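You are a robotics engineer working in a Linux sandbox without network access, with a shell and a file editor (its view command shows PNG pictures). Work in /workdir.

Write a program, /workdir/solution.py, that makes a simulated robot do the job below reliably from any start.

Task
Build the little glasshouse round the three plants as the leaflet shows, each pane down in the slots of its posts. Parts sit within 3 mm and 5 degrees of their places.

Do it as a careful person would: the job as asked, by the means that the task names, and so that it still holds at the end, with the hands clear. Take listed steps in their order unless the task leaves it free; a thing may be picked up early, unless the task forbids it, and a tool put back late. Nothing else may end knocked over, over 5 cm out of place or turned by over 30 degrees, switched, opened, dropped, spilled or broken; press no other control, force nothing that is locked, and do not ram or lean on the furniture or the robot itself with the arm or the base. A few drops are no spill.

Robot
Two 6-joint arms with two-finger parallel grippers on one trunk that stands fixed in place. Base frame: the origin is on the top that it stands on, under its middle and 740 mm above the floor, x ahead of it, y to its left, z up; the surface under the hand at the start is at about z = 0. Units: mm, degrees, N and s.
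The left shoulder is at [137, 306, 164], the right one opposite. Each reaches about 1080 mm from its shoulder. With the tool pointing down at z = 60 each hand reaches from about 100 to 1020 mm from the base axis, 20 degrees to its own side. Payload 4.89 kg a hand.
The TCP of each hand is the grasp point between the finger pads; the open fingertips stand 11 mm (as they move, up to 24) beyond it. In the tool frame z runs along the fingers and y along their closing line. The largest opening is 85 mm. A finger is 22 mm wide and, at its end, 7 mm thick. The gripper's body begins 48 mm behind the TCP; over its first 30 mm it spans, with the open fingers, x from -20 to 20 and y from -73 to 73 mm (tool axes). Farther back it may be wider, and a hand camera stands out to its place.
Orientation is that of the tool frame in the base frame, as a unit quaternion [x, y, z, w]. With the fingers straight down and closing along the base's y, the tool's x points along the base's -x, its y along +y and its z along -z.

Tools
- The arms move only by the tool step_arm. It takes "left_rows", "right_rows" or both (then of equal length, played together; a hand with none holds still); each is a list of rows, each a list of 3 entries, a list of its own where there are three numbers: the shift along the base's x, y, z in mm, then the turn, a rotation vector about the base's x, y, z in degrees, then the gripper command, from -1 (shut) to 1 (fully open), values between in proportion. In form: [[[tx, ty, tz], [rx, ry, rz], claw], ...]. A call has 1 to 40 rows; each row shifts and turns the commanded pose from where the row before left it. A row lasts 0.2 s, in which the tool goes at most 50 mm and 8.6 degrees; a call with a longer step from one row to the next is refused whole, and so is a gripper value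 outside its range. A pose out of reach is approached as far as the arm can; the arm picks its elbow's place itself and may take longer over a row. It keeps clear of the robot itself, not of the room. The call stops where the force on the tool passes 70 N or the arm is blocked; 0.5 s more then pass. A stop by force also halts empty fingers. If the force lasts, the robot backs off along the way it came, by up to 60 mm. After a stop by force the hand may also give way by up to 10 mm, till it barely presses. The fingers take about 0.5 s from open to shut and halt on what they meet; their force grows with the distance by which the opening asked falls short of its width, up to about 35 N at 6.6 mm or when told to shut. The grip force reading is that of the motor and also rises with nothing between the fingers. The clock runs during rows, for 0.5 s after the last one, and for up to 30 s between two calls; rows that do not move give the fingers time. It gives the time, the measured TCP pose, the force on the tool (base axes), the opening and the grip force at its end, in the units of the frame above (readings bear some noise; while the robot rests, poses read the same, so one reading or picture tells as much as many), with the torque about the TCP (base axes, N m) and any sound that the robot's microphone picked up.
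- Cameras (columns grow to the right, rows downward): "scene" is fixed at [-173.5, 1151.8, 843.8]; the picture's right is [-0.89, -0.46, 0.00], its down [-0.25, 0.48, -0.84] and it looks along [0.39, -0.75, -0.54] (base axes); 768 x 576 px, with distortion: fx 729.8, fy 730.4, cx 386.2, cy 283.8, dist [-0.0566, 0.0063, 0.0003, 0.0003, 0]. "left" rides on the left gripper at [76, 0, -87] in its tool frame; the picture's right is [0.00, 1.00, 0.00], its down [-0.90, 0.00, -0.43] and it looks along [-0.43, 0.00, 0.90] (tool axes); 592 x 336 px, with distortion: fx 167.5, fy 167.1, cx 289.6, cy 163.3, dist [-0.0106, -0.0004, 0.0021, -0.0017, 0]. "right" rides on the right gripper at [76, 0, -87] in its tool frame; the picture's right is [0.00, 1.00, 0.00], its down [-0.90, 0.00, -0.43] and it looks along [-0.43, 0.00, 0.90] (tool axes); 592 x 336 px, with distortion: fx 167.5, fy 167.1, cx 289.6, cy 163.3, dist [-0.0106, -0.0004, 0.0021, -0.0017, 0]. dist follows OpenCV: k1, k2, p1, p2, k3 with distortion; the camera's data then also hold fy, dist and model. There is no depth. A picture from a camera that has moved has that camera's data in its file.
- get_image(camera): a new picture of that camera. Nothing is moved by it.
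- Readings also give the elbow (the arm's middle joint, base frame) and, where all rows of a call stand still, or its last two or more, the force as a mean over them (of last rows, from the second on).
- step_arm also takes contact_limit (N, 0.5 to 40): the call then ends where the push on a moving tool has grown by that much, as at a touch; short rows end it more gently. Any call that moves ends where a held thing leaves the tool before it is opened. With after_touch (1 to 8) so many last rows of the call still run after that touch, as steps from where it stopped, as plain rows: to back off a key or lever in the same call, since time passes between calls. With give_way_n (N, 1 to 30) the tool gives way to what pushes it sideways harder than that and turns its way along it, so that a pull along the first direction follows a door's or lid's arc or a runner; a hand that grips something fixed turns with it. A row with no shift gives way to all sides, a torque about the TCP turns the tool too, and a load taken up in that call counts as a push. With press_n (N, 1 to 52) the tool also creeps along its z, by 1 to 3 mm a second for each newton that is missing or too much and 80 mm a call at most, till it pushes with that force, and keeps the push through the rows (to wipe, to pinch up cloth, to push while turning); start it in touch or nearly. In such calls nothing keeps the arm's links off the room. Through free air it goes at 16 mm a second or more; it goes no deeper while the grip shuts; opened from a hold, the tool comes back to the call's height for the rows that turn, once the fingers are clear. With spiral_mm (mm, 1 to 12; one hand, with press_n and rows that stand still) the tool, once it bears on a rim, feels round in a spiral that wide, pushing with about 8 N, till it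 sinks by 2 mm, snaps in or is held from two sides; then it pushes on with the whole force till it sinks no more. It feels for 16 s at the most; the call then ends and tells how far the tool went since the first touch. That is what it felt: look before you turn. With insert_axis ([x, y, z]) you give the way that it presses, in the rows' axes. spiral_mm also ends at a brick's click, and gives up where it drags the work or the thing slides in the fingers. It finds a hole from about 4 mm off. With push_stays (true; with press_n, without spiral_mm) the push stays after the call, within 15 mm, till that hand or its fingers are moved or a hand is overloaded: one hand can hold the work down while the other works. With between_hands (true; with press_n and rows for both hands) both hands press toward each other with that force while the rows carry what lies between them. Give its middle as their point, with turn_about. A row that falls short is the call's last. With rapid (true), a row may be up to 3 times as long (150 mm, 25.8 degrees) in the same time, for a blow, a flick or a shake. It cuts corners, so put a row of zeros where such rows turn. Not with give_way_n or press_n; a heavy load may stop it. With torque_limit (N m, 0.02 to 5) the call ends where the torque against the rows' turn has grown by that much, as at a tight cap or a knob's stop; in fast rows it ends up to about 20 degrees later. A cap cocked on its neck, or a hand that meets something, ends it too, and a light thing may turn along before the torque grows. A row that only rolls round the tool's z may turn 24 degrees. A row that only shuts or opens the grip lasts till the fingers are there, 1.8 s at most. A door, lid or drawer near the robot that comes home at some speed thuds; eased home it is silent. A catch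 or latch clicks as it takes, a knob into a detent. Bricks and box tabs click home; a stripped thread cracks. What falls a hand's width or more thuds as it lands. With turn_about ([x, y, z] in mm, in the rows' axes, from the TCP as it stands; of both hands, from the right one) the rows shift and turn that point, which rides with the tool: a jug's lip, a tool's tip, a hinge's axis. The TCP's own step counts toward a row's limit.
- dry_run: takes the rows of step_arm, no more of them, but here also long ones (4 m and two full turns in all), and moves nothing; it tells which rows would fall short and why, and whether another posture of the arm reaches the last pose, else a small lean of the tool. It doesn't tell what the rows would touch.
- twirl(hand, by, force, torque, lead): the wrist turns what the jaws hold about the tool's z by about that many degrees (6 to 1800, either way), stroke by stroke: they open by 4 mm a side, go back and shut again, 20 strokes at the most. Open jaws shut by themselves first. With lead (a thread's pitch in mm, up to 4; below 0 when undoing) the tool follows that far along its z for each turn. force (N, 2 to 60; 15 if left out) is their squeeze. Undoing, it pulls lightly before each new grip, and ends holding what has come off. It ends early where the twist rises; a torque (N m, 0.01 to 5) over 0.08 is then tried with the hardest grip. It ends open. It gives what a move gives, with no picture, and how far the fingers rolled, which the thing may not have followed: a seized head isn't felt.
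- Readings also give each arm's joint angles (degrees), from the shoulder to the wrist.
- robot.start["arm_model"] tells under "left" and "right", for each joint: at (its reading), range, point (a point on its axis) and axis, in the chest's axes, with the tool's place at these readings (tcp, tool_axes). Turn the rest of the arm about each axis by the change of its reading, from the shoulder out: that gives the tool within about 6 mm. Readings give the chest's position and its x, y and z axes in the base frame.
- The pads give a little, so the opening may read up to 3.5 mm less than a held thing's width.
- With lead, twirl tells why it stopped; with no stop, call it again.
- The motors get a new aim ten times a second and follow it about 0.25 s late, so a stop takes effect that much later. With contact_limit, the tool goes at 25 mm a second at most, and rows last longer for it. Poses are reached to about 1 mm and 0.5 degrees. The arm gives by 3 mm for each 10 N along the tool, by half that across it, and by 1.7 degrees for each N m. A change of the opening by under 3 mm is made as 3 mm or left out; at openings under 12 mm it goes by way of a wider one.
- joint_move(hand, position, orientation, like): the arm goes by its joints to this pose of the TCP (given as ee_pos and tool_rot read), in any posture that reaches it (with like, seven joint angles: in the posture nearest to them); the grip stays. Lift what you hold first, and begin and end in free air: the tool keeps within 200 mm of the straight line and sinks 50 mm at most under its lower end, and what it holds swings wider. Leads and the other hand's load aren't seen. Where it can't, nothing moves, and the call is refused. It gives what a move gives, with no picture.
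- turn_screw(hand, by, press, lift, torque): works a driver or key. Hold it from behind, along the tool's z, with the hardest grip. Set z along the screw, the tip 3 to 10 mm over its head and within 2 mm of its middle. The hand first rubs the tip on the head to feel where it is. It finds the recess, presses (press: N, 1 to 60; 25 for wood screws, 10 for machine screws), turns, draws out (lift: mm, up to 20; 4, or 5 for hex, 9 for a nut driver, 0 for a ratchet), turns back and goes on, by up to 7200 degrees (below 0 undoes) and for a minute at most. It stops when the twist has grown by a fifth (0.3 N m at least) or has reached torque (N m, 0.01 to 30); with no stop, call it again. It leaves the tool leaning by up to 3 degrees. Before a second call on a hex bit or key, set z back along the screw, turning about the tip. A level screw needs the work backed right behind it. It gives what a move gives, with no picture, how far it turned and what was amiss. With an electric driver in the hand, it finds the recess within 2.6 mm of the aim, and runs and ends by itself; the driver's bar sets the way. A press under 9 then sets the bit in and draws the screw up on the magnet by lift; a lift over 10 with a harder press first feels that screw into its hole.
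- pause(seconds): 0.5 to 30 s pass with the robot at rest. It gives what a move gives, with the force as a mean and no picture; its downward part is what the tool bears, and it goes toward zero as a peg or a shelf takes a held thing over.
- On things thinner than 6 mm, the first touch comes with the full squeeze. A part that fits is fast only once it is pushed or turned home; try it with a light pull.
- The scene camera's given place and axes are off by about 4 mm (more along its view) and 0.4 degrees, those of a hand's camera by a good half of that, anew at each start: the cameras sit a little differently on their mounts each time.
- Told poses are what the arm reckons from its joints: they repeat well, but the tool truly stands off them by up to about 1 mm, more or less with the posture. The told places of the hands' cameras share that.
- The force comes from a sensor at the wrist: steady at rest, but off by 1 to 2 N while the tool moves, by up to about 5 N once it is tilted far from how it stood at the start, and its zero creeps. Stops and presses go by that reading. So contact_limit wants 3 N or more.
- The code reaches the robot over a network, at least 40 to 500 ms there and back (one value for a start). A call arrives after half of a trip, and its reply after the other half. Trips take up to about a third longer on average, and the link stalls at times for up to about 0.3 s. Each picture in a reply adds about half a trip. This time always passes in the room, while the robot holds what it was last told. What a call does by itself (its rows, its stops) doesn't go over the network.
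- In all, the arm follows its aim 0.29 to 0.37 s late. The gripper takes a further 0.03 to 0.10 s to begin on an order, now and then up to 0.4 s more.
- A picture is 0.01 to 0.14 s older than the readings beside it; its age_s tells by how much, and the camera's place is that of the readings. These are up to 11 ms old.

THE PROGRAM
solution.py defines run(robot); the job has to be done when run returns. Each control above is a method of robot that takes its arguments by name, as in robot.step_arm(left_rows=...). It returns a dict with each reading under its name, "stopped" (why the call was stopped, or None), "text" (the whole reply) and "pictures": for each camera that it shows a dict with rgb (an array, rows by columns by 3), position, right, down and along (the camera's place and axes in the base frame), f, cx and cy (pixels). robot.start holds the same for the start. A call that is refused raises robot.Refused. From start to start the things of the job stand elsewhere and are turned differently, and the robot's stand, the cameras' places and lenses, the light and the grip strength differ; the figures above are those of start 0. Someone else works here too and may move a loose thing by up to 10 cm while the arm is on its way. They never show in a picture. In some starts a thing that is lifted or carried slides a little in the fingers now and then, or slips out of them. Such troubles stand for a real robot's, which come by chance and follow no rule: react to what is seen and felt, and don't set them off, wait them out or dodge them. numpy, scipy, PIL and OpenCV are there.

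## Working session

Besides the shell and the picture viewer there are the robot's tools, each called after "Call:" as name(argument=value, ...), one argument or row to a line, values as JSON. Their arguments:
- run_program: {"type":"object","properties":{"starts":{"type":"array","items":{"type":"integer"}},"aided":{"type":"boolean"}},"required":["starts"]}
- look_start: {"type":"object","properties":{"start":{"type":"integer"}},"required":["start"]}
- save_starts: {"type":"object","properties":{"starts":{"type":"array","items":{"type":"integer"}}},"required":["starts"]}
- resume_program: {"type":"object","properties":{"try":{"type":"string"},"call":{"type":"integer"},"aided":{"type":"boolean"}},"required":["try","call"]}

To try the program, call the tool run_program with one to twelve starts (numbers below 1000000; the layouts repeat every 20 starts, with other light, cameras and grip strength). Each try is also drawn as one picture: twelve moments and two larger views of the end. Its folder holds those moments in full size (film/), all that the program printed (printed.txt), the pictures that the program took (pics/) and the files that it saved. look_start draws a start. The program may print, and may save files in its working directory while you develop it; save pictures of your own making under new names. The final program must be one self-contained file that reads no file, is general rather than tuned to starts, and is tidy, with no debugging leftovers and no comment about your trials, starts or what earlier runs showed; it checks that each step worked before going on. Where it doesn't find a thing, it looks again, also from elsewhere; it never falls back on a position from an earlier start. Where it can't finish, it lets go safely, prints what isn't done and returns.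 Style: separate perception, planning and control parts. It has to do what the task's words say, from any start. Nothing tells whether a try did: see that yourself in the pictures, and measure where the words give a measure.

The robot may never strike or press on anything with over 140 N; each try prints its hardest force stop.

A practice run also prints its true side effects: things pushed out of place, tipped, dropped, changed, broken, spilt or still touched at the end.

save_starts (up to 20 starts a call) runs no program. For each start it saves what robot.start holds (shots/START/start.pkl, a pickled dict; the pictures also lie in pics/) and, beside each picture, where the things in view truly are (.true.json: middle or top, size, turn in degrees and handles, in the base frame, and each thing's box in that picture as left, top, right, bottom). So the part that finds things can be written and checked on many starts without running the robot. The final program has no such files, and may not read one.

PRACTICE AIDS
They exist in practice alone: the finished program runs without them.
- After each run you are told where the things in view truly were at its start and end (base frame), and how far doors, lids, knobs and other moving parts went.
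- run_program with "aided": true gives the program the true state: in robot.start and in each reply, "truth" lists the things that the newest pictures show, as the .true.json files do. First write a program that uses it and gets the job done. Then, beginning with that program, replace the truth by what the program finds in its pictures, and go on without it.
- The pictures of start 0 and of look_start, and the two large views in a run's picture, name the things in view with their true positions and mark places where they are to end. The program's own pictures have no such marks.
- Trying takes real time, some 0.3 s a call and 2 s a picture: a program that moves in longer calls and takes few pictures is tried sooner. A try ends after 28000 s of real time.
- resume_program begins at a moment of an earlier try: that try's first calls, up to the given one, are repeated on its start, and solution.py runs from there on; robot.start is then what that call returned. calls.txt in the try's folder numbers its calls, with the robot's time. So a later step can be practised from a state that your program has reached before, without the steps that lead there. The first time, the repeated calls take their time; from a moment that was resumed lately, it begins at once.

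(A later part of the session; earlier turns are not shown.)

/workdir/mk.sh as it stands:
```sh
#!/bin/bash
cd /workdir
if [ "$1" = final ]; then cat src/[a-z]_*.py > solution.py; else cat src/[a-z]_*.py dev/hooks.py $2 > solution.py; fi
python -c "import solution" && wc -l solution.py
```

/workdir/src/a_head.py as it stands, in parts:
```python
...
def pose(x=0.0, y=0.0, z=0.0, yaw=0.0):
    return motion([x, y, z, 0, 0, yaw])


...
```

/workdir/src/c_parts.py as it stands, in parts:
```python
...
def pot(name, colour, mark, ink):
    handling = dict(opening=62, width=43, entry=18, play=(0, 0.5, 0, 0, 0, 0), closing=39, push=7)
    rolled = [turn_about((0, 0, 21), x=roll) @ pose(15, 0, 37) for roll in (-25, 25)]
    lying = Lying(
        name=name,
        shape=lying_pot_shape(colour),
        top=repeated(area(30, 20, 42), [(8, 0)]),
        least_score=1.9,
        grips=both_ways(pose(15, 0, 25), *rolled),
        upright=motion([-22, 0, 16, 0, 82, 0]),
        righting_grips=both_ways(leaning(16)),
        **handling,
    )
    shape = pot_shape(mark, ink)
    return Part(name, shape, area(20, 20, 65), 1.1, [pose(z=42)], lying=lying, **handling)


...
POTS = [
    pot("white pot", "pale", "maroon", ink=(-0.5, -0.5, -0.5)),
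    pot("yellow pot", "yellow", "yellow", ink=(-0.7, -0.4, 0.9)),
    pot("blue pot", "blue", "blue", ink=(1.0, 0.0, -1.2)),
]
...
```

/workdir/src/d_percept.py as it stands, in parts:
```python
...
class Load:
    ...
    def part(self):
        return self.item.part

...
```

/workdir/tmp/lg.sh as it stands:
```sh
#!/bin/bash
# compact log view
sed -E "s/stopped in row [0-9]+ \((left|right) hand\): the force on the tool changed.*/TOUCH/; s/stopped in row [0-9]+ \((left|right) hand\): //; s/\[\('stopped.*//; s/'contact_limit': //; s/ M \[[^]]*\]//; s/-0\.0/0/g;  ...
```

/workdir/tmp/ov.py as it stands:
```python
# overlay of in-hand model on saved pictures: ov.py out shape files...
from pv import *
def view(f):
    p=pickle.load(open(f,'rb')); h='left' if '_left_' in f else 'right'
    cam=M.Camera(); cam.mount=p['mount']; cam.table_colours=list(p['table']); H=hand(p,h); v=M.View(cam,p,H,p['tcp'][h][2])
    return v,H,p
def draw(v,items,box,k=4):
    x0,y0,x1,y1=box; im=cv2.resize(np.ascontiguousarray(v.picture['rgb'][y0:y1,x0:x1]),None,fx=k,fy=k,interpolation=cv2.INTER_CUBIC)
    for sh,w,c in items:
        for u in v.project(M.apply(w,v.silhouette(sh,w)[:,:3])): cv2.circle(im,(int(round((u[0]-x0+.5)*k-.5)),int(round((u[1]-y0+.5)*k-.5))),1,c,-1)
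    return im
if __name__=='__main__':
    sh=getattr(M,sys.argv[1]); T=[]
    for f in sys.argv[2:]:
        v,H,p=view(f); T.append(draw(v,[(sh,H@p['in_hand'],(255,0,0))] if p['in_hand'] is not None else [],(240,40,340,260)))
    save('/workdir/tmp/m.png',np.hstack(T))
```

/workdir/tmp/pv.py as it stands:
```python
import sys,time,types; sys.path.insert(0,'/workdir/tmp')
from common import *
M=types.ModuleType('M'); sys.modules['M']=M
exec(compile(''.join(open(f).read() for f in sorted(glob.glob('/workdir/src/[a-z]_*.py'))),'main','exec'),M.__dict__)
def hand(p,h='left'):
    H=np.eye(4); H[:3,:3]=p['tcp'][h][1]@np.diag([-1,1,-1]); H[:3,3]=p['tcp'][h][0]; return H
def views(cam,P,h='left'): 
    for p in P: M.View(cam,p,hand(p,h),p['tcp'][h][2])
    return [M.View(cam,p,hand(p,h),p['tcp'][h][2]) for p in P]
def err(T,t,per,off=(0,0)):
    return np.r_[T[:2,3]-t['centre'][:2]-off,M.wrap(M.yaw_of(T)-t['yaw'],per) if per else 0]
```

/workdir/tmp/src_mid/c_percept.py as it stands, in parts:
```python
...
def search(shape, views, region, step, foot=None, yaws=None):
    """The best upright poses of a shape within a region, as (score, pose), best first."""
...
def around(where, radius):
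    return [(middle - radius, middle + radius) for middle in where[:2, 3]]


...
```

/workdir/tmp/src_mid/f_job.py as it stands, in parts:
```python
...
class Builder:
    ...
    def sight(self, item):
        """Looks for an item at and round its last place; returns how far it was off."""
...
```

```bash
cd /workdir && cat src/g_job.py dev/hooks.py dev/topple.py
```

```text
# ======================================================================================
# The job
# ======================================================================================

TRIES_PER_STEP = 12
MOVES_PER_TRY = 4  # a part may have to be put aside and stood up before it can be built in
HOVER = 22  # how far a part's foot is held above the mouth of its seat before it is lowered
PROBES = [(0, 0)] * 2 + [spot for r in (1.2, 2.4) for spot in ((r, 0), (-r, 0), (0, r), (0, -r))]


class Builder:
    """Works through the steps with one arm, while the other one waits out of the way."""

    def __init__(self, robot):
        self.arm, self.spare = Arm(robot, "left"), Arm(robot, "right")
        self.scene = Scene()
        self.load = None
        self.surveys = 0
        self.plinth_in_doubt = False

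    def build(self):
        self.retry(self.clear_the_way)
        self.retry(self.survey)
        while self.scene.steps:
            self.retry(self.do_step)

    def retry(self, action):
        for _ in range(TRIES_PER_STEP):
            try:
                return action()
            except Setback as setback:
                print(f"Setback: {setback}.")
                self.free_the_hand()
                if self.arm.bumps > 1:
                    raise Setback("something is in the arm's way") from setback
        raise Setback("there were too many setbacks")

    def do_step(self):
        if self.plinth_in_doubt:
            self.overlook()
        for _ in range(MOVES_PER_TRY):
            way = self.choose_way()
            self.approach(way.item, way.grip)
            self.pick_up(way.item, way.grip)
            if way.step:
                return self.build_in(way.step, np.linalg.inv(self.scene.plinth) @ way.goal)
            self.put_aside(way)
        raise Setback(f"the {way.item.part.name} cannot be brought within reach")

    # ---- arms ----

    def clear_the_way(self):
        for arm in (self.arm, self.spare):
            arm.move(at_height(arm.pose, 340))
        self.arm.move(survey_poses(again=False)[0])
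        self.spare.park()

    def change_arms(self):
        self.arm.park()
        self.arm, self.spare = self.spare, self.arm
        self.arm.unpark()
        if not self.arm.camera.calibrated:
            self.scene.measure_plinth_and_mount(self.views_from_the_sides())
            self.arm.camera.calibrated = True
        self.overlook()

    # ---- looking ----

    def survey(self):
        """Looks over the whole work area and notes where everything is."""
        if self.arm.name != "left":
            self.change_arms()
        arm, scene, views = self.arm, self.scene, []
        arm.set_opening(WIDE_OPEN)
        poses = survey_poses(again=self.surveys % 2)
        self.surveys += 1
        if self.surveys > 1:
            arm.travel(poses[0])
        for hand in poses:
            arm.move(hand)
            views.append(arm.look())
        if not arm.camera.calibrated:
            arm.reach.wall = self.spare.reach.wall = table_edge(views)
            scene.find_leaflet(views)
            scene.spot_plinth(views)
            side_views = self.views_from_the_sides()
            scene.measure_plinth_and_mount(side_views)
            scene.orient_plinth(side_views + views)
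            arm.camera.calibrated = True
        scene.find_loose_parts(views)

    def go_if_possible(self, hand):
        """Takes the empty hand to a pose; returns whether it could get there."""
        arm = self.arm
        route = [*arm.reach.route(arm.pose, hand), hand]
        possible = abs(arm.reach.wrist_turn(hand)) < WRIST_RANGE and arm.can_follow(route)
        if possible:
            arm.move(*route)
        return possible

    def views_from_the_sides(self):
        """Looks across the plinth from each side, to measure it and the camera's mount."""
        views, leaflet = [], apply(self.scene.leaflet, LEAFLET_FACE)
        for options in calibration_poses(self.arm.reach, self.scene.plinth):
            clear = [hand for hand in options if clearance(hand, WIDE_OPEN, leaflet) > 15]
            if any(self.go_if_possible(hand) for hand in clear):
                views.append(self.arm.look())
        if len(views) < 2:
            raise Setback("the plinth cannot be looked at from two sides")
        return views

    def views_from_above(self, height):
        """Looks down on the plinth, from a new place each time that a view is asked for."""
        arm, plinth = self.arm, self.scene.plinth
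        yaws = (yaw_of(arm.pose), arm.reach.heading(plinth))
        for offset, yaw in itertools.product((40, 0, -40), yaws):
            if self.go_if_possible(pose(*plinth[:2, 3], height, yaw) @ pose(x=offset)):
                arm.set_opening(WIDE_OPEN)
                yield arm.look()

    def overlook(self):
        self.plinth_in_doubt = False
        if not any(self.scene.follow_plinth(view) for view in self.views_from_above(220)):
            raise Setback("the plinth does not show from above")

    def inspect(self, step):
        """Checks from above that the part sits in its place; if not, it counts as loose again."""
        part, scene = step.part, self.scene
        height = max(180, apply(step.place, part.top)[:, 2].max() + 85)
        verdicts = (scene.judge(step, view) for view in self.views_from_above(height))
        sits, where = next(verdicts, (False, scene.plinth @ step.place))
        if sits or [sits for sits, _ in itertools.islice(verdicts, 2)] == [True, True]:
            return
        scene.loose.insert(0, Item(part, pose(*where[:3, 3], yaw_of(where))))
        raise Setback(f"the {part.name} does not sit in its place")

    # ---- fetching ----

    def choose_way(self):
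        """The next move that an arm can make; that arm is brought to work."""
        scene, name = self.scene, self.scene.steps[0].part.name
        if not scene.due_items():
            self.survey()
        if not scene.due_items():
            raise Setback(f"no {name} is in sight")
        for (ways, items), change in itertools.product(agenda(scene), (False, True)):
            if change:
                self.change_arms()
            way = next(filter(self.is_feasible, ways(self.arm.reach, scene, items)), None)
            if way:
                way.item.pose = way.source
                return way
        scene.loose = []
        raise Setback(f"neither arm can move the {name}")

    def is_feasible(self, way):
        arm, pick, put = self.arm, way.source @ way.grip, way.goal @ way.grip
        fetch, carry = arm.reach.route(arm.pose, pick), arm.reach.route(pick, put)
        load = apply(np.linalg.inv(way.grip), way.item.form.top)
        return (
            min(hand[2, 3] for hand in carry) > SKYLINE + way.grip[2, 3]
            and arm.reach.spares_shoulder(carry, load)
            and arm.can_follow([*fetch, pick, *carry, put])
        )

    def approach(self, item, grip):
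        """Brings the open fingers above an item, and makes sure of its place on the way."""
        arm, scene = self.arm, self.scene
        arm.travel(item.pose @ grip)
        arm.set_opening(WIDE_OPEN)
        if scene.sight(item, arm.look()) > 20:
            raise Setback(f"the {item.part.name} has moved")
        arm.set_opening(item.part.opening)
        arm.come_above(item.pose @ grip, 60)
        if not item.lies and scene.sight(item, arm.look()) > 7:
            raise Setback(f"the {item.part.name} has moved")
        arm.align(pose(z=60) @ item.pose @ grip)

    def pick_up(self, item, grip):
        arm, part, hand = self.arm, item.part, item.pose @ grip
        if item.lies:
            arm.lower(grip[2, 3], force=6, stride=5)  # to the table, or to what else it lies on
        elif arm.lower(hand[2, 3], force=6, stride=5):
            raise Setback(f"the fingers met something on their way to the {part.name}")
        else:
            arm.align(hand)
        arm.set_opening(part.closing)
        if not arm.holds(part):
            arm.set_opening(part.opening)
            raise Setback(f"the fingers did not close on the {part.name}")
        self.load = Load(item, np.linalg.inv(grip))
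        self.scene.loose.remove(item)
        if part is not CORNER_POST and not item.lies:
            self.look_at_load((1.5, 1, 0, 0, 0, 1))
        arm.move(pose(z=25) @ arm.pose, stride=10)

    def check_grip(self):
        if not self.arm.holds(self.load.part):
            raise Setback(f"the {self.load.part.name} has slipped out")

    def look_at_load(self, spread):
        self.check_grip()
        view = self.arm.look()
        self.load.measure(view, spread)
        return view

    # ---- placing ----

    def carry_to(self, where):
        """Takes the load to above a place; the plants are carried low."""
        arm = self.arm
        route = arm.reach.route(arm.pose, self.load.hand_for(where))
        if self.load.part in POTS:
            low = low_route(route, self.scene.obstacles())
            route = low if arm.can_follow(low) else route
        arm.move(*route, stride=30)

    def build_in(self, step, place):
        """Takes the load to its place, given in the plinth's frame, and sees that it sits."""
        self.carry_to(self.scene.plinth @ place)
        self.plinth_in_doubt = True
        try:
            self.feel_for_seat(place)
            self.plinth_in_doubt = False
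        except Setback:
            if self.arm.holds(step.part):  # else it may well have slid into its seat
                raise
        self.let_go()
        self.inspect(step)
        self.scene.steps.remove(step)

    def feel_for_seat(self, place):
        """Tries to set the load into its seat, with a fresh look for each try."""
        part, scene = self.load.part, self.scene
        if part.covers:
            self.look_at_load(part.play)
        for probe in PROBES:
            self.arm.move(self.hover(scene.plinth @ place), stride=15)
            view = self.look_at_load(part.play)
            if not part.covers and part not in POTS:
                scene.follow_plinth(view)
            if self.set_down(scene.plinth @ place @ pose(*probe)):
                return
        raise Setback(f"the {part.name} does not go into its seat")

    def hover(self, where):
        return pose(z=self.load.part.entry + HOVER) @ self.load.hand_for(where)

    def set_down(self, where):
        """Lowers the load by touch; returns whether it went all the way into its seat."""
        arm, part = self.arm, self.load.part
        arm.move(self.hover(where), stride=15)
        arm.align(self.hover(where))
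        seat = self.load.hand_for(where)[2, 3]
        height = self.touch_down(seat)
        if 2.5 < height < 0.7 * part.entry:
            arm.press(2 * part.push)
            height = self.touch_down(seat)
        if height < part.slack:
            return True
        arm.move(at_height(arm.pose, self.hover(where)[2, 3]), stride=10)
        return False

    def touch_down(self, seat, beyond=8):
        """Goes down till the load touches; returns how far the hand is above the given height."""
        touched = self.arm.lower(seat - beyond, self.load.part.push)
        self.check_grip()
        if not touched:
            raise Setback(f"the {self.load.part.name} met nothing at its place")
        return self.arm.pose[2, 3] - seat

    def put_aside(self, way):
        hand = self.load.hand_for(way.goal)
        self.carry_to(way.goal)
        self.arm.come_above(hand, 30)
        self.touch_down(hand[2, 3], beyond=18)
        self.scene.loose.append(way.aside)
        self.let_go()

    def let_go(self):
        part, self.load = self.load.part, None
        self.arm.set_opening(part.opening)
        self.arm.move(pose(z=50) @ self.arm.pose, stride=20)

    def put_back(self):
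        """Sets the load down where it came from, as well as that can be done."""
        item = self.load.item
        with contextlib.suppress(Setback):
            self.carry_to(item.pose)
            probes = PROBES if item.form.shape.foot else PROBES[:1]
            any(self.set_down(item.pose @ pose(*probe)) for probe in probes)
        if self.arm.holds(item.part):
            self.arm.lower(25, force=5)

    def free_the_hand(self):
        """After a setback, a part that is still held goes back; a lost one is searched for."""
        if self.load is None:
            return
        if self.arm.holds(self.load.part):
            self.put_back()
        if self.arm.holds(self.load.part):
            self.scene.loose.insert(0, self.load.item)
        else:
            self.scene.loose, self.scene.last_fall = [], self.arm.pose
        self.let_go()

    def withdraw(self):
        """Lifts the hand clear of everything."""
        if self.arm.pose[2, 3] < SKYLINE + 50:
            with contextlib.suppress(Setback):
                self.arm.move(self.arm.reach.cruise(self.arm.pose))


def run(robot):
    builder = Builder(robot)
    try:
        builder.build()
    except (Setback, robot.Refused) as reason:
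        builder.withdraw()
        print(f"Stopped, because {reason}.")
        print("Not done: " + ", ".join(step.part.name for step in builder.scene.steps) + ".")
    else:
        print("The glasshouse is built.")


# ---------------- development logging (not part of the final program) ----------------
import pickle, time
class D: truth=None; n=0; b=None; tag='x'; log=None; save=True; elbow=0; eerr=0
def _log(*a):
    print(*a,file=D.log,flush=True)
class Proxy:
    def __init__(s,r): s.r=r; s.start=r.start; s.Refused=r.Refused
    def step_arm(s,**kw):
        rep=s.r.step_arm(**kw); h='left' if 'left_rows' in kw else 'right'
        if rep.get('truth'): D.truth=rep['truth']
        if h=='right': D.elbow=min(D.elbow,rep['right_elbow'][1])
        opt={k:v for k,v in kw.items() if 'rows' not in k}
        if (opt and opt!={'contact_limit':6}) or rep['stopped']: _log('    call',h[0],'t',rep['clock'],opt,rep[h+'_ee_pos'],'F',rep[h+'_wrist_force'],'M',rep[h+'_moment'],'gap',rep[h+'_finger_gap'],(rep['stopped'] or '')[:90],[(k,v) for k,v in rep.items() if not k.startswith(('left','right','chest')) and k not in('stopped','text','clock','truth','pictures')] or '')
        return rep
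    def dry_run(s,**kw):
        rep=s.r.dry_run(**kw); bad=[(k,str(v)[:150]) for k,v in rep.items() if 'short' in k]
        if bad: _log('    dry',len(list(kw.values())[0]),bad)
        return rep
    def get_image(s,camera):
        rep=s.r.get_image(camera=camera); D.truth=rep.get('truth'); b=D.b
        p=dict(rep['pictures'][camera]); p['truth']=D.truth
        p['tcp']={a.name:(a.pose[:3,3],a.pose[:3,:3]@TOOL_TO_HAND,a.gap) for a in(b.arm,b.spare)}
        done=13-len(b.scene.steps)
        p['mount']=b.arm.camera.mount; p['plinth']=b.scene.plinth; p['step']=done; p['table']=b.arm.camera.table_colours[:]
        p['in_hand']=b.load.in_hand if b.load else None
        if D.save: pickle.dump(p,open('x%03d_%s_%02d%s.pkl'%(D.n,camera,done,D.tag),'wb'))
        D.n+=1
        return rep
NAMES={'white pot':'houseleek','yellow pot':'small spiky','blue pot':'small red','eaves frame':'eaves'}
def _true(name,near):
    L=[t for t in D.truth or [] if NAMES.get(name,name) in t['name'] and 'holder' not in t['name']]
    return min(L,key=lambda t:np.hypot(*(np.array(t['centre'][:2])-near[:2,3]))) if L else None
def _r(v): return np.round(v,1).tolist()
def _p(w): return [round(v) for v in (*w[:3,3],yaw_of(w))]
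def _wrap(cls,name,before=None,after=None,tag=None):
    f=getattr(cls,name)
    def g(self,*a,**k):
        old=D.tag; D.tag=tag or old
        if before: before(self,*a,**k)
        try: r=f(self,*a,**k)
        except Setback as e:
            if name=='do_step': _log('  SETBACK',e)
            raise
        finally: D.tag=old
        if after: after(self,r,*a,**k)
        return r
    setattr(cls,name,g)
def _err(name,w,per):
    t=_true(name,w)
    if not t: return None
    return _r([*(w[:2,3]-t['centre'][:2]),wrap(yaw_of(w)-t['yaw'],per) if per else 0])+(['tilt',t['tilt']] if t['tilt']>5 else [])
def _pre_set(b,where):
    pl=_true('plinth',where)
    if pl: D.pl=pl
    part=b.load.part; est=b.arm.pose@b.load.in_hand; t=_true(part.name,est)
    if t and hasattr(D,'pl'):
        P=pose(*D.pl['centre'][:2],0,D.pl['yaw']); tp=P@np.linalg.inv(b.scene.plinth)@where
        T=pose(*t['centre'][:2],t['foot_top_z'][0],t['yaw']); T=where@np.linalg.inv(est)@T
        e=difference(tp,T); per=part.shape.period
        _log('  AIM',part.name,'err',_r(e[:3]),_r(wrap(e[5],per)) if per else 0,'tilt',t['tilt'],'in_hand',_r(difference(np.eye(4),b.load.in_hand)))
def _post_inspect(b,r,step):
    w=b.scene.plinth@step.place; t=_true(step.part.name,w); pl=_true('plinth',w); s=''
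    if t and pl:
        tp=pose(*pl['centre'][:2],0,pl['yaw'])@step.place; e=difference(tp,pose(*t['centre'][:2],t['foot_top_z'][0],t['yaw'])); per=step.part.shape.period
        s='true %s %s tilt %s'%(_r(e[:3]),_r(wrap(e[5],per)) if per else 0,t['tilt'])
    _log('  DONE',step.part.name,s)
B=Builder
_wrap(B,'do_step',before=lambda b:_log('STEP',13-len(b.scene.steps),b.scene.steps[0].part.name,b.arm.name,'t',b.arm.reading['clock']))
_wrap(B,'survey',tag='survey',after=lambda b,r:_log('  survey',[(i.part.name[:4]+('_L' if i.lies else ''),_p(i.pose)) for i in b.scene.loose],'leaflet',_p(b.scene.leaflet),'wall',b.arm.reach.wall))
_wrap(B,'views_from_the_sides',tag='cal')
_wrap(Scene,'measure_plinth_and_mount',after=lambda s,r,v:_log('  cal',D.b.arm.name,_r(v[0].camera.mount),'plinth',_p(s.plinth),'err',_err('plinth',s.plinth,180)))
_wrap(Scene,'sight',after=lambda s,r,i,v:_log('  sight moved %.1f err'%r,_err(i.part.name,i.pose,i.part.shape.period)))
_wrap(B,'approach',tag='sight'); _wrap(B,'pick_up',tag='grip',after=lambda b,r,i,g:i.lies and _log('  took',_p(b.arm.pose),'gap',b.arm.gap,'elbow err',round(b.arm.reach.elbow_y(b.arm.pose)-b.arm.reading[b.arm.name+'_elbow'][1])))
_wrap(B,'build_in',tag='held'); _wrap(B,'change_arms',before=lambda b:_log('  CHANGE ARMS'))
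_wrap(B,'choose_way',after=lambda b,w:w.step or _log('  WAY',b.arm.name,w.item.part.name,'lies' if w.item.lies else 'up',_p(w.source),'grip',_p(w.grip),round(tilt_of(w.grip)),'->','lies' if w.aside.lies else 'up',_p(w.aside.pose)))
_wrap(B,'set_down',before=_pre_set); _wrap(B,'inspect',tag='done',after=_post_inspect)
_fit=best_fit
def best_fit(shape,view,guesses,*a,**k):
    w,ag=_fit(shape,view,guesses,*a,**k)
    if shape not in (PLINTH,PLINTH_WITH_POSTS,PLINTH_WITH_FRAME) and D.tag!='sight': _log('  fit',D.tag,'agree %.2f'%ag,_r(difference(guesses[0],w)))
    return w,ag
_fp=Scene.follow_plinth
def _find_plinth(s,*a,**k):
    old=s.plinth; r=_fp(s,*a,**k); _log('  plinth',D.tag,r,_r(difference(old,s.plinth)[[0,1,5]]),'err',_err('plinth',s.plinth,360)); return r
Scene.follow_plinth=_find_plinth
_init=Builder.__init__
def _i(b,robot): _init(b,robot); D.b=b
Builder.__init__=_i
_run=run
def run(robot):
    D.log=open('log.txt','w'); t=time.process_time()
    _run(Proxy(robot)); _log('END t',D.b.arm.reading['clock'],'cpu %.0f'%(time.process_time()-t),'pictures',D.n,'elbow',D.elbow)

# lays one pot and one post down on their first pick, then lets the program recover; stops after the posts
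_carry=Builder.carry_to
def _c(b,where):
    arm=b.arm; part=b.load.part
    if not hasattr(D,'rng'):
        D.rng=np.random.default_rng(int(abs(b.scene.plinth[0,3])*1000)); D.todo={int(D.rng.integers(0,3)),int(D.rng.integers(3,7))}
    rng=D.rng; k=13-len(b.scene.steps)
    if k in D.todo:
        D.todo.remove(k); h=arm.pose; _log('  INJECT')
        if part in POTS:
            arm.move(at_height(h,110)); yaw=arm.reach.heading(h)+rng.uniform(-150,150)
            arm.move(*arm.reach.route(arm.pose,pose(*h[:2,3],0,yaw)))
            g=pose(*h[:2,3],120,yaw)@motion([0,0,0,0,-50,0])
            if arm.can_follow([g]): arm.move(g)
        else:
            route=track(arm.reach.route(h,b.load.hand_for(where)),10); O=b.scene.obstacles()
            free=[g for g in route if g[2,3]>255 and level_gap([g[:3,3]],O)>35]
            arm.move(at_height(h,262))
            if free:
                g=free[rng.integers(len(free))]; arm.move(g); arm.move(at_height(g,170)@motion([0,0,0,0,rng.choice([-14,14]),0]))
        arm.set_opening(70); arm.move(arm.reach.cruise(arm.pose)); raise Setback('injected drop')
    _carry(b,where)
Builder.carry_to=_c
def _build(b):
    b.retry(b.clear_the_way); b.retry(b.survey)
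    while len(b.scene.steps)>6: b.retry(b.do_step)
Builder.build=_build
```

```bash
cd /workdir && ./mk.sh dev
```

```text
1700 solution.py
```

Call:
run_program(
  starts=[76],
  aided=true,
)

```text
start 76: the program ran to its end; ended at 777 s after 492 calls; force stops 0; side effects: none; picture: runs/025_start76/film.png
truly, at the start (base frame, mm): slate plinth middle [193.0, 52.0, 12.0], turned 80.0 degrees; small maroon houseleek middle [406.0, 153.0, 31.0], turned -65.0 degrees; small spiky haworthia middle [399.0, 28.0, 33.0], turned -163.0 degrees; small red-tipped echeveria middle [576.0, 271.0, 29.0], turned -52.0 degrees; corner post middle [385.0, 377.0, 70.0], turned -87.0 degrees; corner post middle [388.0, 327.0, 70.0], turned -87.0 degrees; corner post middle [391.0, 277.0, 70.0], turned -87.0 degrees; corner post middle [393.0, 227.0, 70.0], turned -87.0 degrees; long pane middle [319.0, 315.0, 56.0], turned -93.0 degrees; long pane middle [279.0, 317.0, 56.0], turned -93.0 degrees; short pane middle [239.0, 318.0, 56.0], turned -93.0 degrees; short pane middle [199.0, 320.0, 56.0], turned -93.0 degrees; eaves frame middle [195.0, -234.0, 8.0], turned 60.0 degrees; gabled roof middle [447.0, -186.0, 39.0], turned -94.0 degrees; glasshouse leaflet middle [636.0, -30.0, 133.0], turned -90.0 degrees; potted ball-shaped echeveria middle [667.0, 475.0, 42.0], turned -88.0 degrees
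truly, at the end (base frame, mm): slate plinth middle [193.0, 52.0, 12.0], turned 80.0 degrees; small maroon houseleek middle [184.0, 1.0, 37.0], turned 105.0 degrees; small spiky haworthia middle [193.0, 53.0, 39.0], turned 137.0 degrees; small red-tipped echeveria middle [203.0, 104.0, 35.0], turned -92.0 degrees; corner post middle [263.0, 126.0, 69.0], turned -101.0 degrees; corner post middle [154.0, 145.0, 69.0], turned 170.0 degrees; corner post middle [232.0, -41.0, 69.0], turned -10.0 degrees; corner post middle [124.0, -22.0, 69.0], turned -10.0 degrees; long pane middle [247.0, 42.0, 74.0], turned 80.0 degrees; long pane middle [139.0, 62.0, 74.0], turned 80.0 degrees; short pane middle [178.0, -32.0, 74.0], turned 170.0 degrees; short pane middle [208.0, 136.0, 74.0], turned 170.0 degrees; eaves frame middle [193.0, 52.0, 132.0], turned 80.0 degrees; gabled roof middle [193.0, 53.0, 172.0], turned -100.0 degrees; pane holder middle [259.0, 317.0, 11.0], turned -92.0 degrees
The glasshouse is built.
```

```bash
cd /workdir && tmp/lg.sh 025_start76 140 | grep -v "call\|fit\|plinth\|sight" | head -80
```

```text
  survey [('roof' [446 -184 0 86]) ('eave' [194 -232 0 59]) ('whit' [406 154 0 0]) ('yell' [398 28 0 0]) ('blue' [578 274 0 0]) ('long' [280
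STEP 0 white pot left t 48.4
  AIM white pot err [-1.2 -0.8 -0.9] 0 tilt 0 in_hand [0.1 0.2 -42.0 0 0 0]
  DONE white pot true [0.2 0 0] 0 tilt 0
STEP 1 yellow pot left t 104.0
  AIM yellow pot err [-1.0 -0.1 -0.4] 0 tilt 0 in_hand [0.1 0 -42.0 0 0 0]
  DONE yellow pot true [1.0 0.2 0] 0 tilt 0
STEP 2 blue pot left t 149.8
  AIM blue pot err [-1.0 0.7 0.3] 0 tilt 0 in_hand [0.9 0.1 -42.0 0 0 0]
  DONE blue pot true [0.9 -0.8 0] 0 tilt 0
STEP 3 corner post left t 194.7
  AIM corner post err [0 0.6 -0.5] 0 tilt 0 in_hand [-0.6 0.4 -100 0 0 -0.1]
  DONE corner post true [0.1 0.1 0] 0 tilt 0
STEP 4 corner post left t 241.0
  AIM corner post err [-0.4 0.4 -0.7] -0.4 tilt 0 in_hand [0.8 0.3 -100.1 0 0 -0.1]
  DONE corner post true [0.2 0.4 0] 0 tilt 0
STEP 5 corner post left t 287.3
  AIM corner post err [-0.8 0.1 0] 0.4 tilt 0 in_hand [-0.5 0.5 -103.9 0 0 -0.1]
  DONE corner post true [-0.2 -0.4 0] 0.0 tilt 0
STEP 6 corner post left t 334.8
  AIM corner post err [1.6 0.1 -1.5] -0.4 tilt 1 in_hand [-0.5 0.3 -100 0 0 0]
  DONE corner post true [-1.0 -1.3 0] 0.0 tilt 0
STEP 7 long pane left t 379.6
  AIM long pane err [-0.6 -0.4 -1.8] -0.1 tilt 0 in_hand [-1.0 -0.1 -90 0 0 -0.1]
  DONE long pane true [0.5 -0.1 0] 0.0 tilt 0
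STEP 8 long pane left t 440.2
  AIM long pane err [-0.1 -0.8 -5.0] -0.5 tilt 0 in_hand [-0.7 0 -90 0 0 0]
  DONE long pane true [-0.5 0.1 0] 0.0 tilt 0
STEP 9 short pane left t 504.1
    dry 18 [('left hand would fall short' "row 10 11 (row 10: the arm would meet the robot's body; short by 143.0 mm and 0.0 degrees; anothe
    dry 16 [('left hand would fall short' "row 8 9 (row 8: the arm would meet the robot's body; short by 144.0 mm and 0.0 degrees; another p
    dry 21 [('left hand would fall short' "row 10 11 (row 10: the arm would meet the robot's body; short by 143.0 mm and 0.0 degrees; anothe
    dry 16 [('left hand would fall short' "row 8 9 (row 8: the arm would meet the robot's body; short by 144.0 mm and 0.0 degrees; another p
    dry 16 [('left hand would fall short' "row 9 10 (row 9: the arm would meet the robot's body; short by 61.0 mm and 0.0 degrees; another p
    dry 14 [('left hand would fall short' "row 7 8 (row 7: the arm would meet the robot's body; short by 62.0 mm and 0.0 degrees; another po
    dry 19 [('left hand would fall short' "row 9 10 (row 9: the arm would meet the robot's body; short by 61.0 mm and 0.0 degrees; another p
    dry 14 [('left hand would fall short' "row 7 8 (row 7: the arm would meet the robot's body; short by 62.0 mm and 0.0 degrees; another po
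    dry 18 [('left hand would fall short' "row 10 11 (row 10: the arm would meet the robot's body; short by 143.0 mm and 0.0 degrees; anothe
    dry 16 [('left hand would fall short' "row 8 9 (row 8: the arm would meet the robot's body; short by 144.0 mm and 0.0 degrees; another p
    dry 21 [('left hand would fall short' "row 10 11 (row 10: the arm would meet the robot's body; short by 143.0 mm and 0.0 degrees; anothe
    dry 16 [('left hand would fall short' "row 8 9 (row 8: the arm would meet the robot's body; short by 144.0 mm and 0.0 degrees; another p
    dry 16 [('left hand would fall short' "row 9 10 (row 9: the arm would meet the robot's body; short by 61.0 mm and 0.0 degrees; another p
    dry 14 [('left hand would fall short' "row 7 8 (row 7: the arm would meet the robot's body; short by 62.0 mm and 0.0 degrees; another po
    dry 19 [('left hand would fall short' "row 9 10 (row 9: the arm would meet the robot's body; short by 61.0 mm and 0.0 degrees; another p
    dry 14 [('left hand would fall short' "row 7 8 (row 7: the arm would meet the robot's body; short by 62.0 mm and 0.0 degrees; another po
  CHANGE ARMS
  AIM short pane err [-0.7 0.8 -0.2] -0.1 tilt 0 in_hand [-0.4 0.2 -90 0 0 0]
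  DONE short pane true [0.8 -0.2 0] 0.0 tilt 0
STEP 10 short pane right t 608.0
  AIM short pane err [-0.7 -0.4 -1.0] 0.4 tilt 0 in_hand [-0.5 0 -90 0 0 -0.1]
  DONE short pane true [0.2 0.3 0] 0.0 tilt 0
STEP 11 eaves frame right t 666.0
  CHANGE ARMS
  AIM eaves frame err [-1.6 -0.4 -0.7] -0.1 tilt 1 in_hand [0.7 55.0 -25.9 0 -0.4 0]
  DONE eaves frame true [0 0 0] 0.0 tilt 0
STEP 12 roof left t 734.5
  AIM roof err [-0.9 -0.4 0.2] 0.0 tilt 0 in_hand [0 -0.8 -84.6 -0.3 0.6 0.1]
  DONE roof true [1.0 0.2 0] 0.0 tilt 0
END t 776.8 cpu 39 pictures 79 elbow -498.0
```

View /workdir/runs/025_start76/film.png

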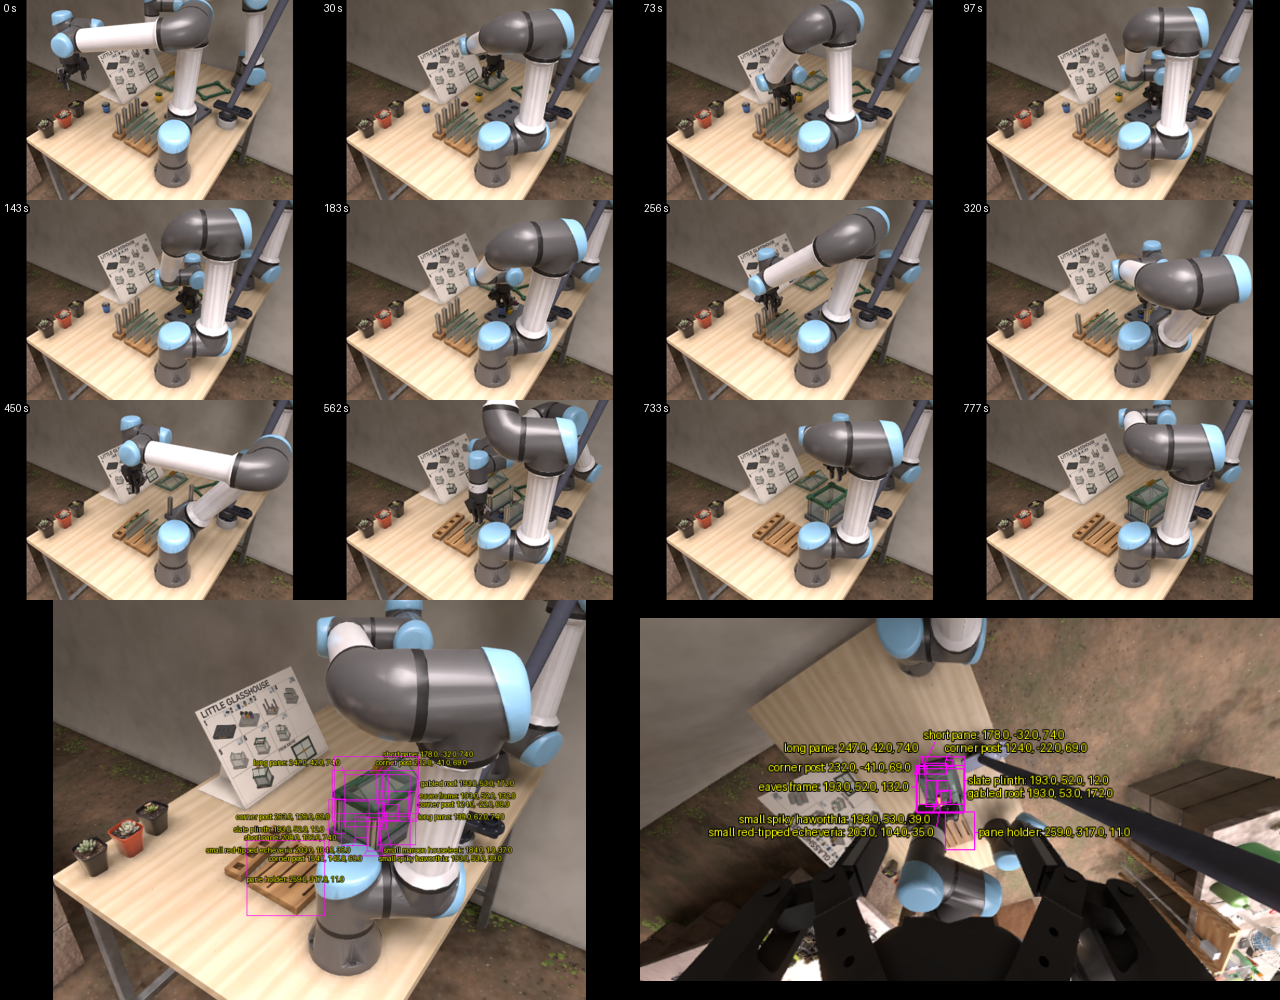

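```bash
cd /workdir && cat tmp/t23.py; ls runs | tr '\n' ' '; ls runs/025_start76 | head -30 | tr '\n' ' '
```

```text
from ov import *
K={'maroon':(M.POTS[0].shape,M.lying_pot_shape('pale')),'spiky':(M.POTS[1].shape,M.lying_pot_shape('yellow')),'red-tip':(M.POTS[2].shape,M.lying_pot_shape('blue')),'corner post':(M.POST,M.LYING_POST)}
import collections
R=collections.defaultdict(list); T=[]
fs=sorted(glob.glob('/workdir/runs/021*/x*near*.pkl')+glob.glob('/workdir/runs/015*/x*_0[0-3]sight.pkl'))
for f in fs:
    v,H,p=view(f)
    L=[t for t in p['truth'] if np.hypot(*(H[:2,3]-t['centre'][:2]))<8 and 'holder' not in t['name']]
    if not L or 20<L[0]['tilt']<70: continue
    t=L[0]; n=[k for k in K if k in t['name']][0]; up,ly=K[n]; c=t['centre']
    reg=M.around(M.pose(*c[:2]),22)
    su=M.search(up,[v],reg,1.5)[0]; sl=max((M.search(ly,[v],reg,1.5,foot=ft)[0] for ft in((0,) if t['centre'][2]<22 else(11,))),key=lambda r:r[0])
    R[n,t['tilt']>20,H[2,3]>200].append((su[0],sl[0]))
    if t['tilt']>20 and H[2,3]>200:
        w,_,a=M.fit(ly,[v],sl[1],M.SHIFT_AND_TURN)
        u=v.project(np.array([c]))[0].astype(int); x0,y0=u[0]-33,max(u[1]-33,0)
        im=draw(v,[(ly,sl[1],(255,0,0)),(ly,w,(0,255,0)),(M.Shape(M.line((20,0,19),(40,0,19)),[],0),w,(0,0,255))],(x0,y0,x0+66,y0+66),3); cv2.putText(im,'%.1f %.2f'%(sl[0],a),(2,12),0,.4,(255,0,0),1); T.append(im)
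for k in sorted(R): r=np.array(R[k]); print(k,len(r),'U %.1f-%.1f  L %.1f-%.1f'%(r[:,0].min(),r[:,0].max(),r[:,1].min(),r[:,1].max()))
while len(T)%7: T.append(T[0]*0)
save('m.png',np.vstack([np.hstack(T[i:i+7]) for i in range(0,len(T),7)]))
002_start1 003_start3 004_start1 005_start3 006_start0 006_start1 006_start2 006_start4 006_start5 006_start7 007_start18 008_start20 008_start21 008_start22 008_start23 008_start24 008_start25 008_start26 008_start27 008_start28 008_start29 009_start30 009_start31 009_start32 009_start33 009_start34 009_start35 009_start36 009_start37 009_start38 009_start39 010_start20 010_start21 011_start20 011_start22 011_start23 011_start24 011_start25 011_start26 012_start20 013_start20 013_start22 013_start23 013_start24 014_start24 015_start48 015_start49 015_start50 015_start51 015_start52 015_start53 015_start54 015_start55 015_start56 015_start57 015_start58 015_start59 016_start50 016_start52 016_start54 017_start52 018_start40 018_start41 018_start42 018_start43 018_start44 018_start45 018_start46 018_start47 018_start70 018_start74 018_start76 018_start79 019_start41 019_start76 019_start79 020_start76 021_start100 021_start104 021_start107 021_start110 021_start111 021_start115 022_start100 023_start101 023_start102 023_start103 023_start105 023_start106 023_start108 023_start114 023_start116 024_start102 024_start105 024_start109 024_start112 024_start113 024_start114 024_start116 024_start119 025_start76 calls.txt film film.png log.txt pics printed.txt solution.py x000_left_00survey.pkl x001_left_00survey.pkl x002_left_00survey.pkl x003_left_00survey.pkl x004_left_00survey.pkl x005_left_00survey.pkl x006_left_00cal.pkl x007_left_00cal.pkl x008_left_00cal.pkl x009_left_00cal.pkl x010_left_00sight.pkl x011_left_00sight.pkl x012_left_00grip.pkl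 x013_left_00held.pkl x014_left_00done.pkl x015_left_01sight.pkl x016_left_01sight.pkl x017_left_01grip.pkl x018_left_01held.pkl x019_left_01done.pkl x020_left_02sight.pkl x021_left_02sight.pkl x022_left_02grip.pkl 
```

```bash
cd /workdir/tmp && cat ov.py && cat > t30.py <<'EOF'
from ov import *
import collections
K={'maroon':0,'spiky':1,'red-tip':2}
R=collections.defaultdict(list)
fs=sorted(glob.glob('/workdir/runs/0[012]*/x*_0[0-2]sight.pkl'))
print(len(fs))
for f in fs:
    try: v,H,p=view(f)
    except Exception as e: continue
    if not p.get('truth'): continue
    L=[t for t in p['truth'] if np.hypot(*(H[:2,3]-t['centre'][:2]))<25 and any(k in t['name'] for k in K)]
    if not L or 20<L[0]['tilt']<70: continue
    t=L[0]; part=M.POTS[[K[k] for k in K if k in t['name']][0]]; c=t['centre']
    sl=M.search(part.lying.shape,[v],M.around(M.pose(*c[:2]),30),1.5,foot=0)[0]
    R[part.name,t['tilt']>20,H[2,3]>200].append((sl[0],f[14:]))
for k in sorted(R):
    r=sorted(R[k]); print(k,len(r),'%.2f..%.2f'%(r[0][0],r[-1][0]),[ '%.2f %s'%x for x in (r[:2] if k[1] else r[-2:])])
EOF
python t30.py
```

```text
# overlay of in-hand model on saved pictures: ov.py out shape files...
from pv import *
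def view(f):
    p=pickle.load(open(f,'rb')); h='left' if '_left_' in f else 'right'
    cam=M.Camera(); cam.mount=p['mount']; cam.table_colours=list(p['table']); H=hand(p,h); v=M.View(cam,p,H,p['tcp'][h][2])
    return v,H,p
def draw(v,items,box,k=4):
    x0,y0,x1,y1=box; im=cv2.resize(np.ascontiguousarray(v.picture['rgb'][y0:y1,x0:x1]),None,fx=k,fy=k,interpolation=cv2.INTER_CUBIC)
    for sh,w,c in items:
        for u in v.project(M.apply(w,v.silhouette(sh,w)[:,:3])): cv2.circle(im,(int(round((u[0]-x0+.5)*k-.5)),int(round((u[1]-y0+.5)*k-.5))),1,c,-1)
    return im
if __name__=='__main__':
    sh=getattr(M,sys.argv[1]); T=[]
    for f in sys.argv[2:]:
        v,H,p=view(f); T.append(draw(v,[(sh,H@p['in_hand'],(255,0,0))] if p['in_hand'] is not None else [],(240,40,340,260)))
    save('/workdir/tmp/m.png',np.hstack(T))
402
('blue pot', False, np.False_) 48 0.94..1.27 ['1.26 015_start50/x043_left_02sight.pkl', '1.27 022_start100/x032_left_02sight.pkl']
('blue pot', False, np.True_) 54 0.73..1.07 ['1.03 021_start100/x016_left_00sight.pkl', '1.07 021_start107/x016_left_00sight.pkl']
('blue pot', True, np.True_) 18 2.38..2.65 ['2.38 023_start114/x039_left_02sight.pkl', '2.42 024_start102/x031_left_02sight.pkl']
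('white pot', False, np.False_) 54 0.74..1.29 ['1.28 015_start51/x011_left_00sight.pkl', '1.29 015_start50/x011_left_00sight.pkl']
('white pot', False, np.True_) 56 0.81..1.06 ['1.06 015_start50/x010_left_00sight.pkl', '1.06 024_start114/x010_left_00sight.pkl']
('white pot', True, np.True_) 5 2.55..2.69 ['2.55 024_start112/x019_left_00sight.pkl', '2.56 024_start112/x020_left_00sight.pkl']
('yellow pot', False, np.False_) 51 0.95..1.42 ['1.39 021_start110/x014_left_00sight.pkl', '1.42 015_start50/x030_left_01sight.pkl']
('yellow pot', False, np.True_) 53 0.72..1.07 ['1.05 016_start54/x015_left_01sight.pkl', '1.07 015_start54/x015_left_01sight.pkl']
('yellow pot', True, np.False_) 4 2.21..2.29 ['2.21 010_start21/x022_left_01sight.pkl', '2.24 010_start21/x025_left_01sight.pkl']
('yellow pot', True, np.True_) 27 1.46..2.61 ['1.46 024_start119/x035_left_01sight.pkl', '1.93 024_start119/x034_left_01sight.pkl']
```

```bash
cd /workdir && sed -i 's/least_score=1.9,/least_score=1.75,/' src/c_parts.py && ./mk.sh dev dev/topple.py
```

```text
1728 solution.py
```

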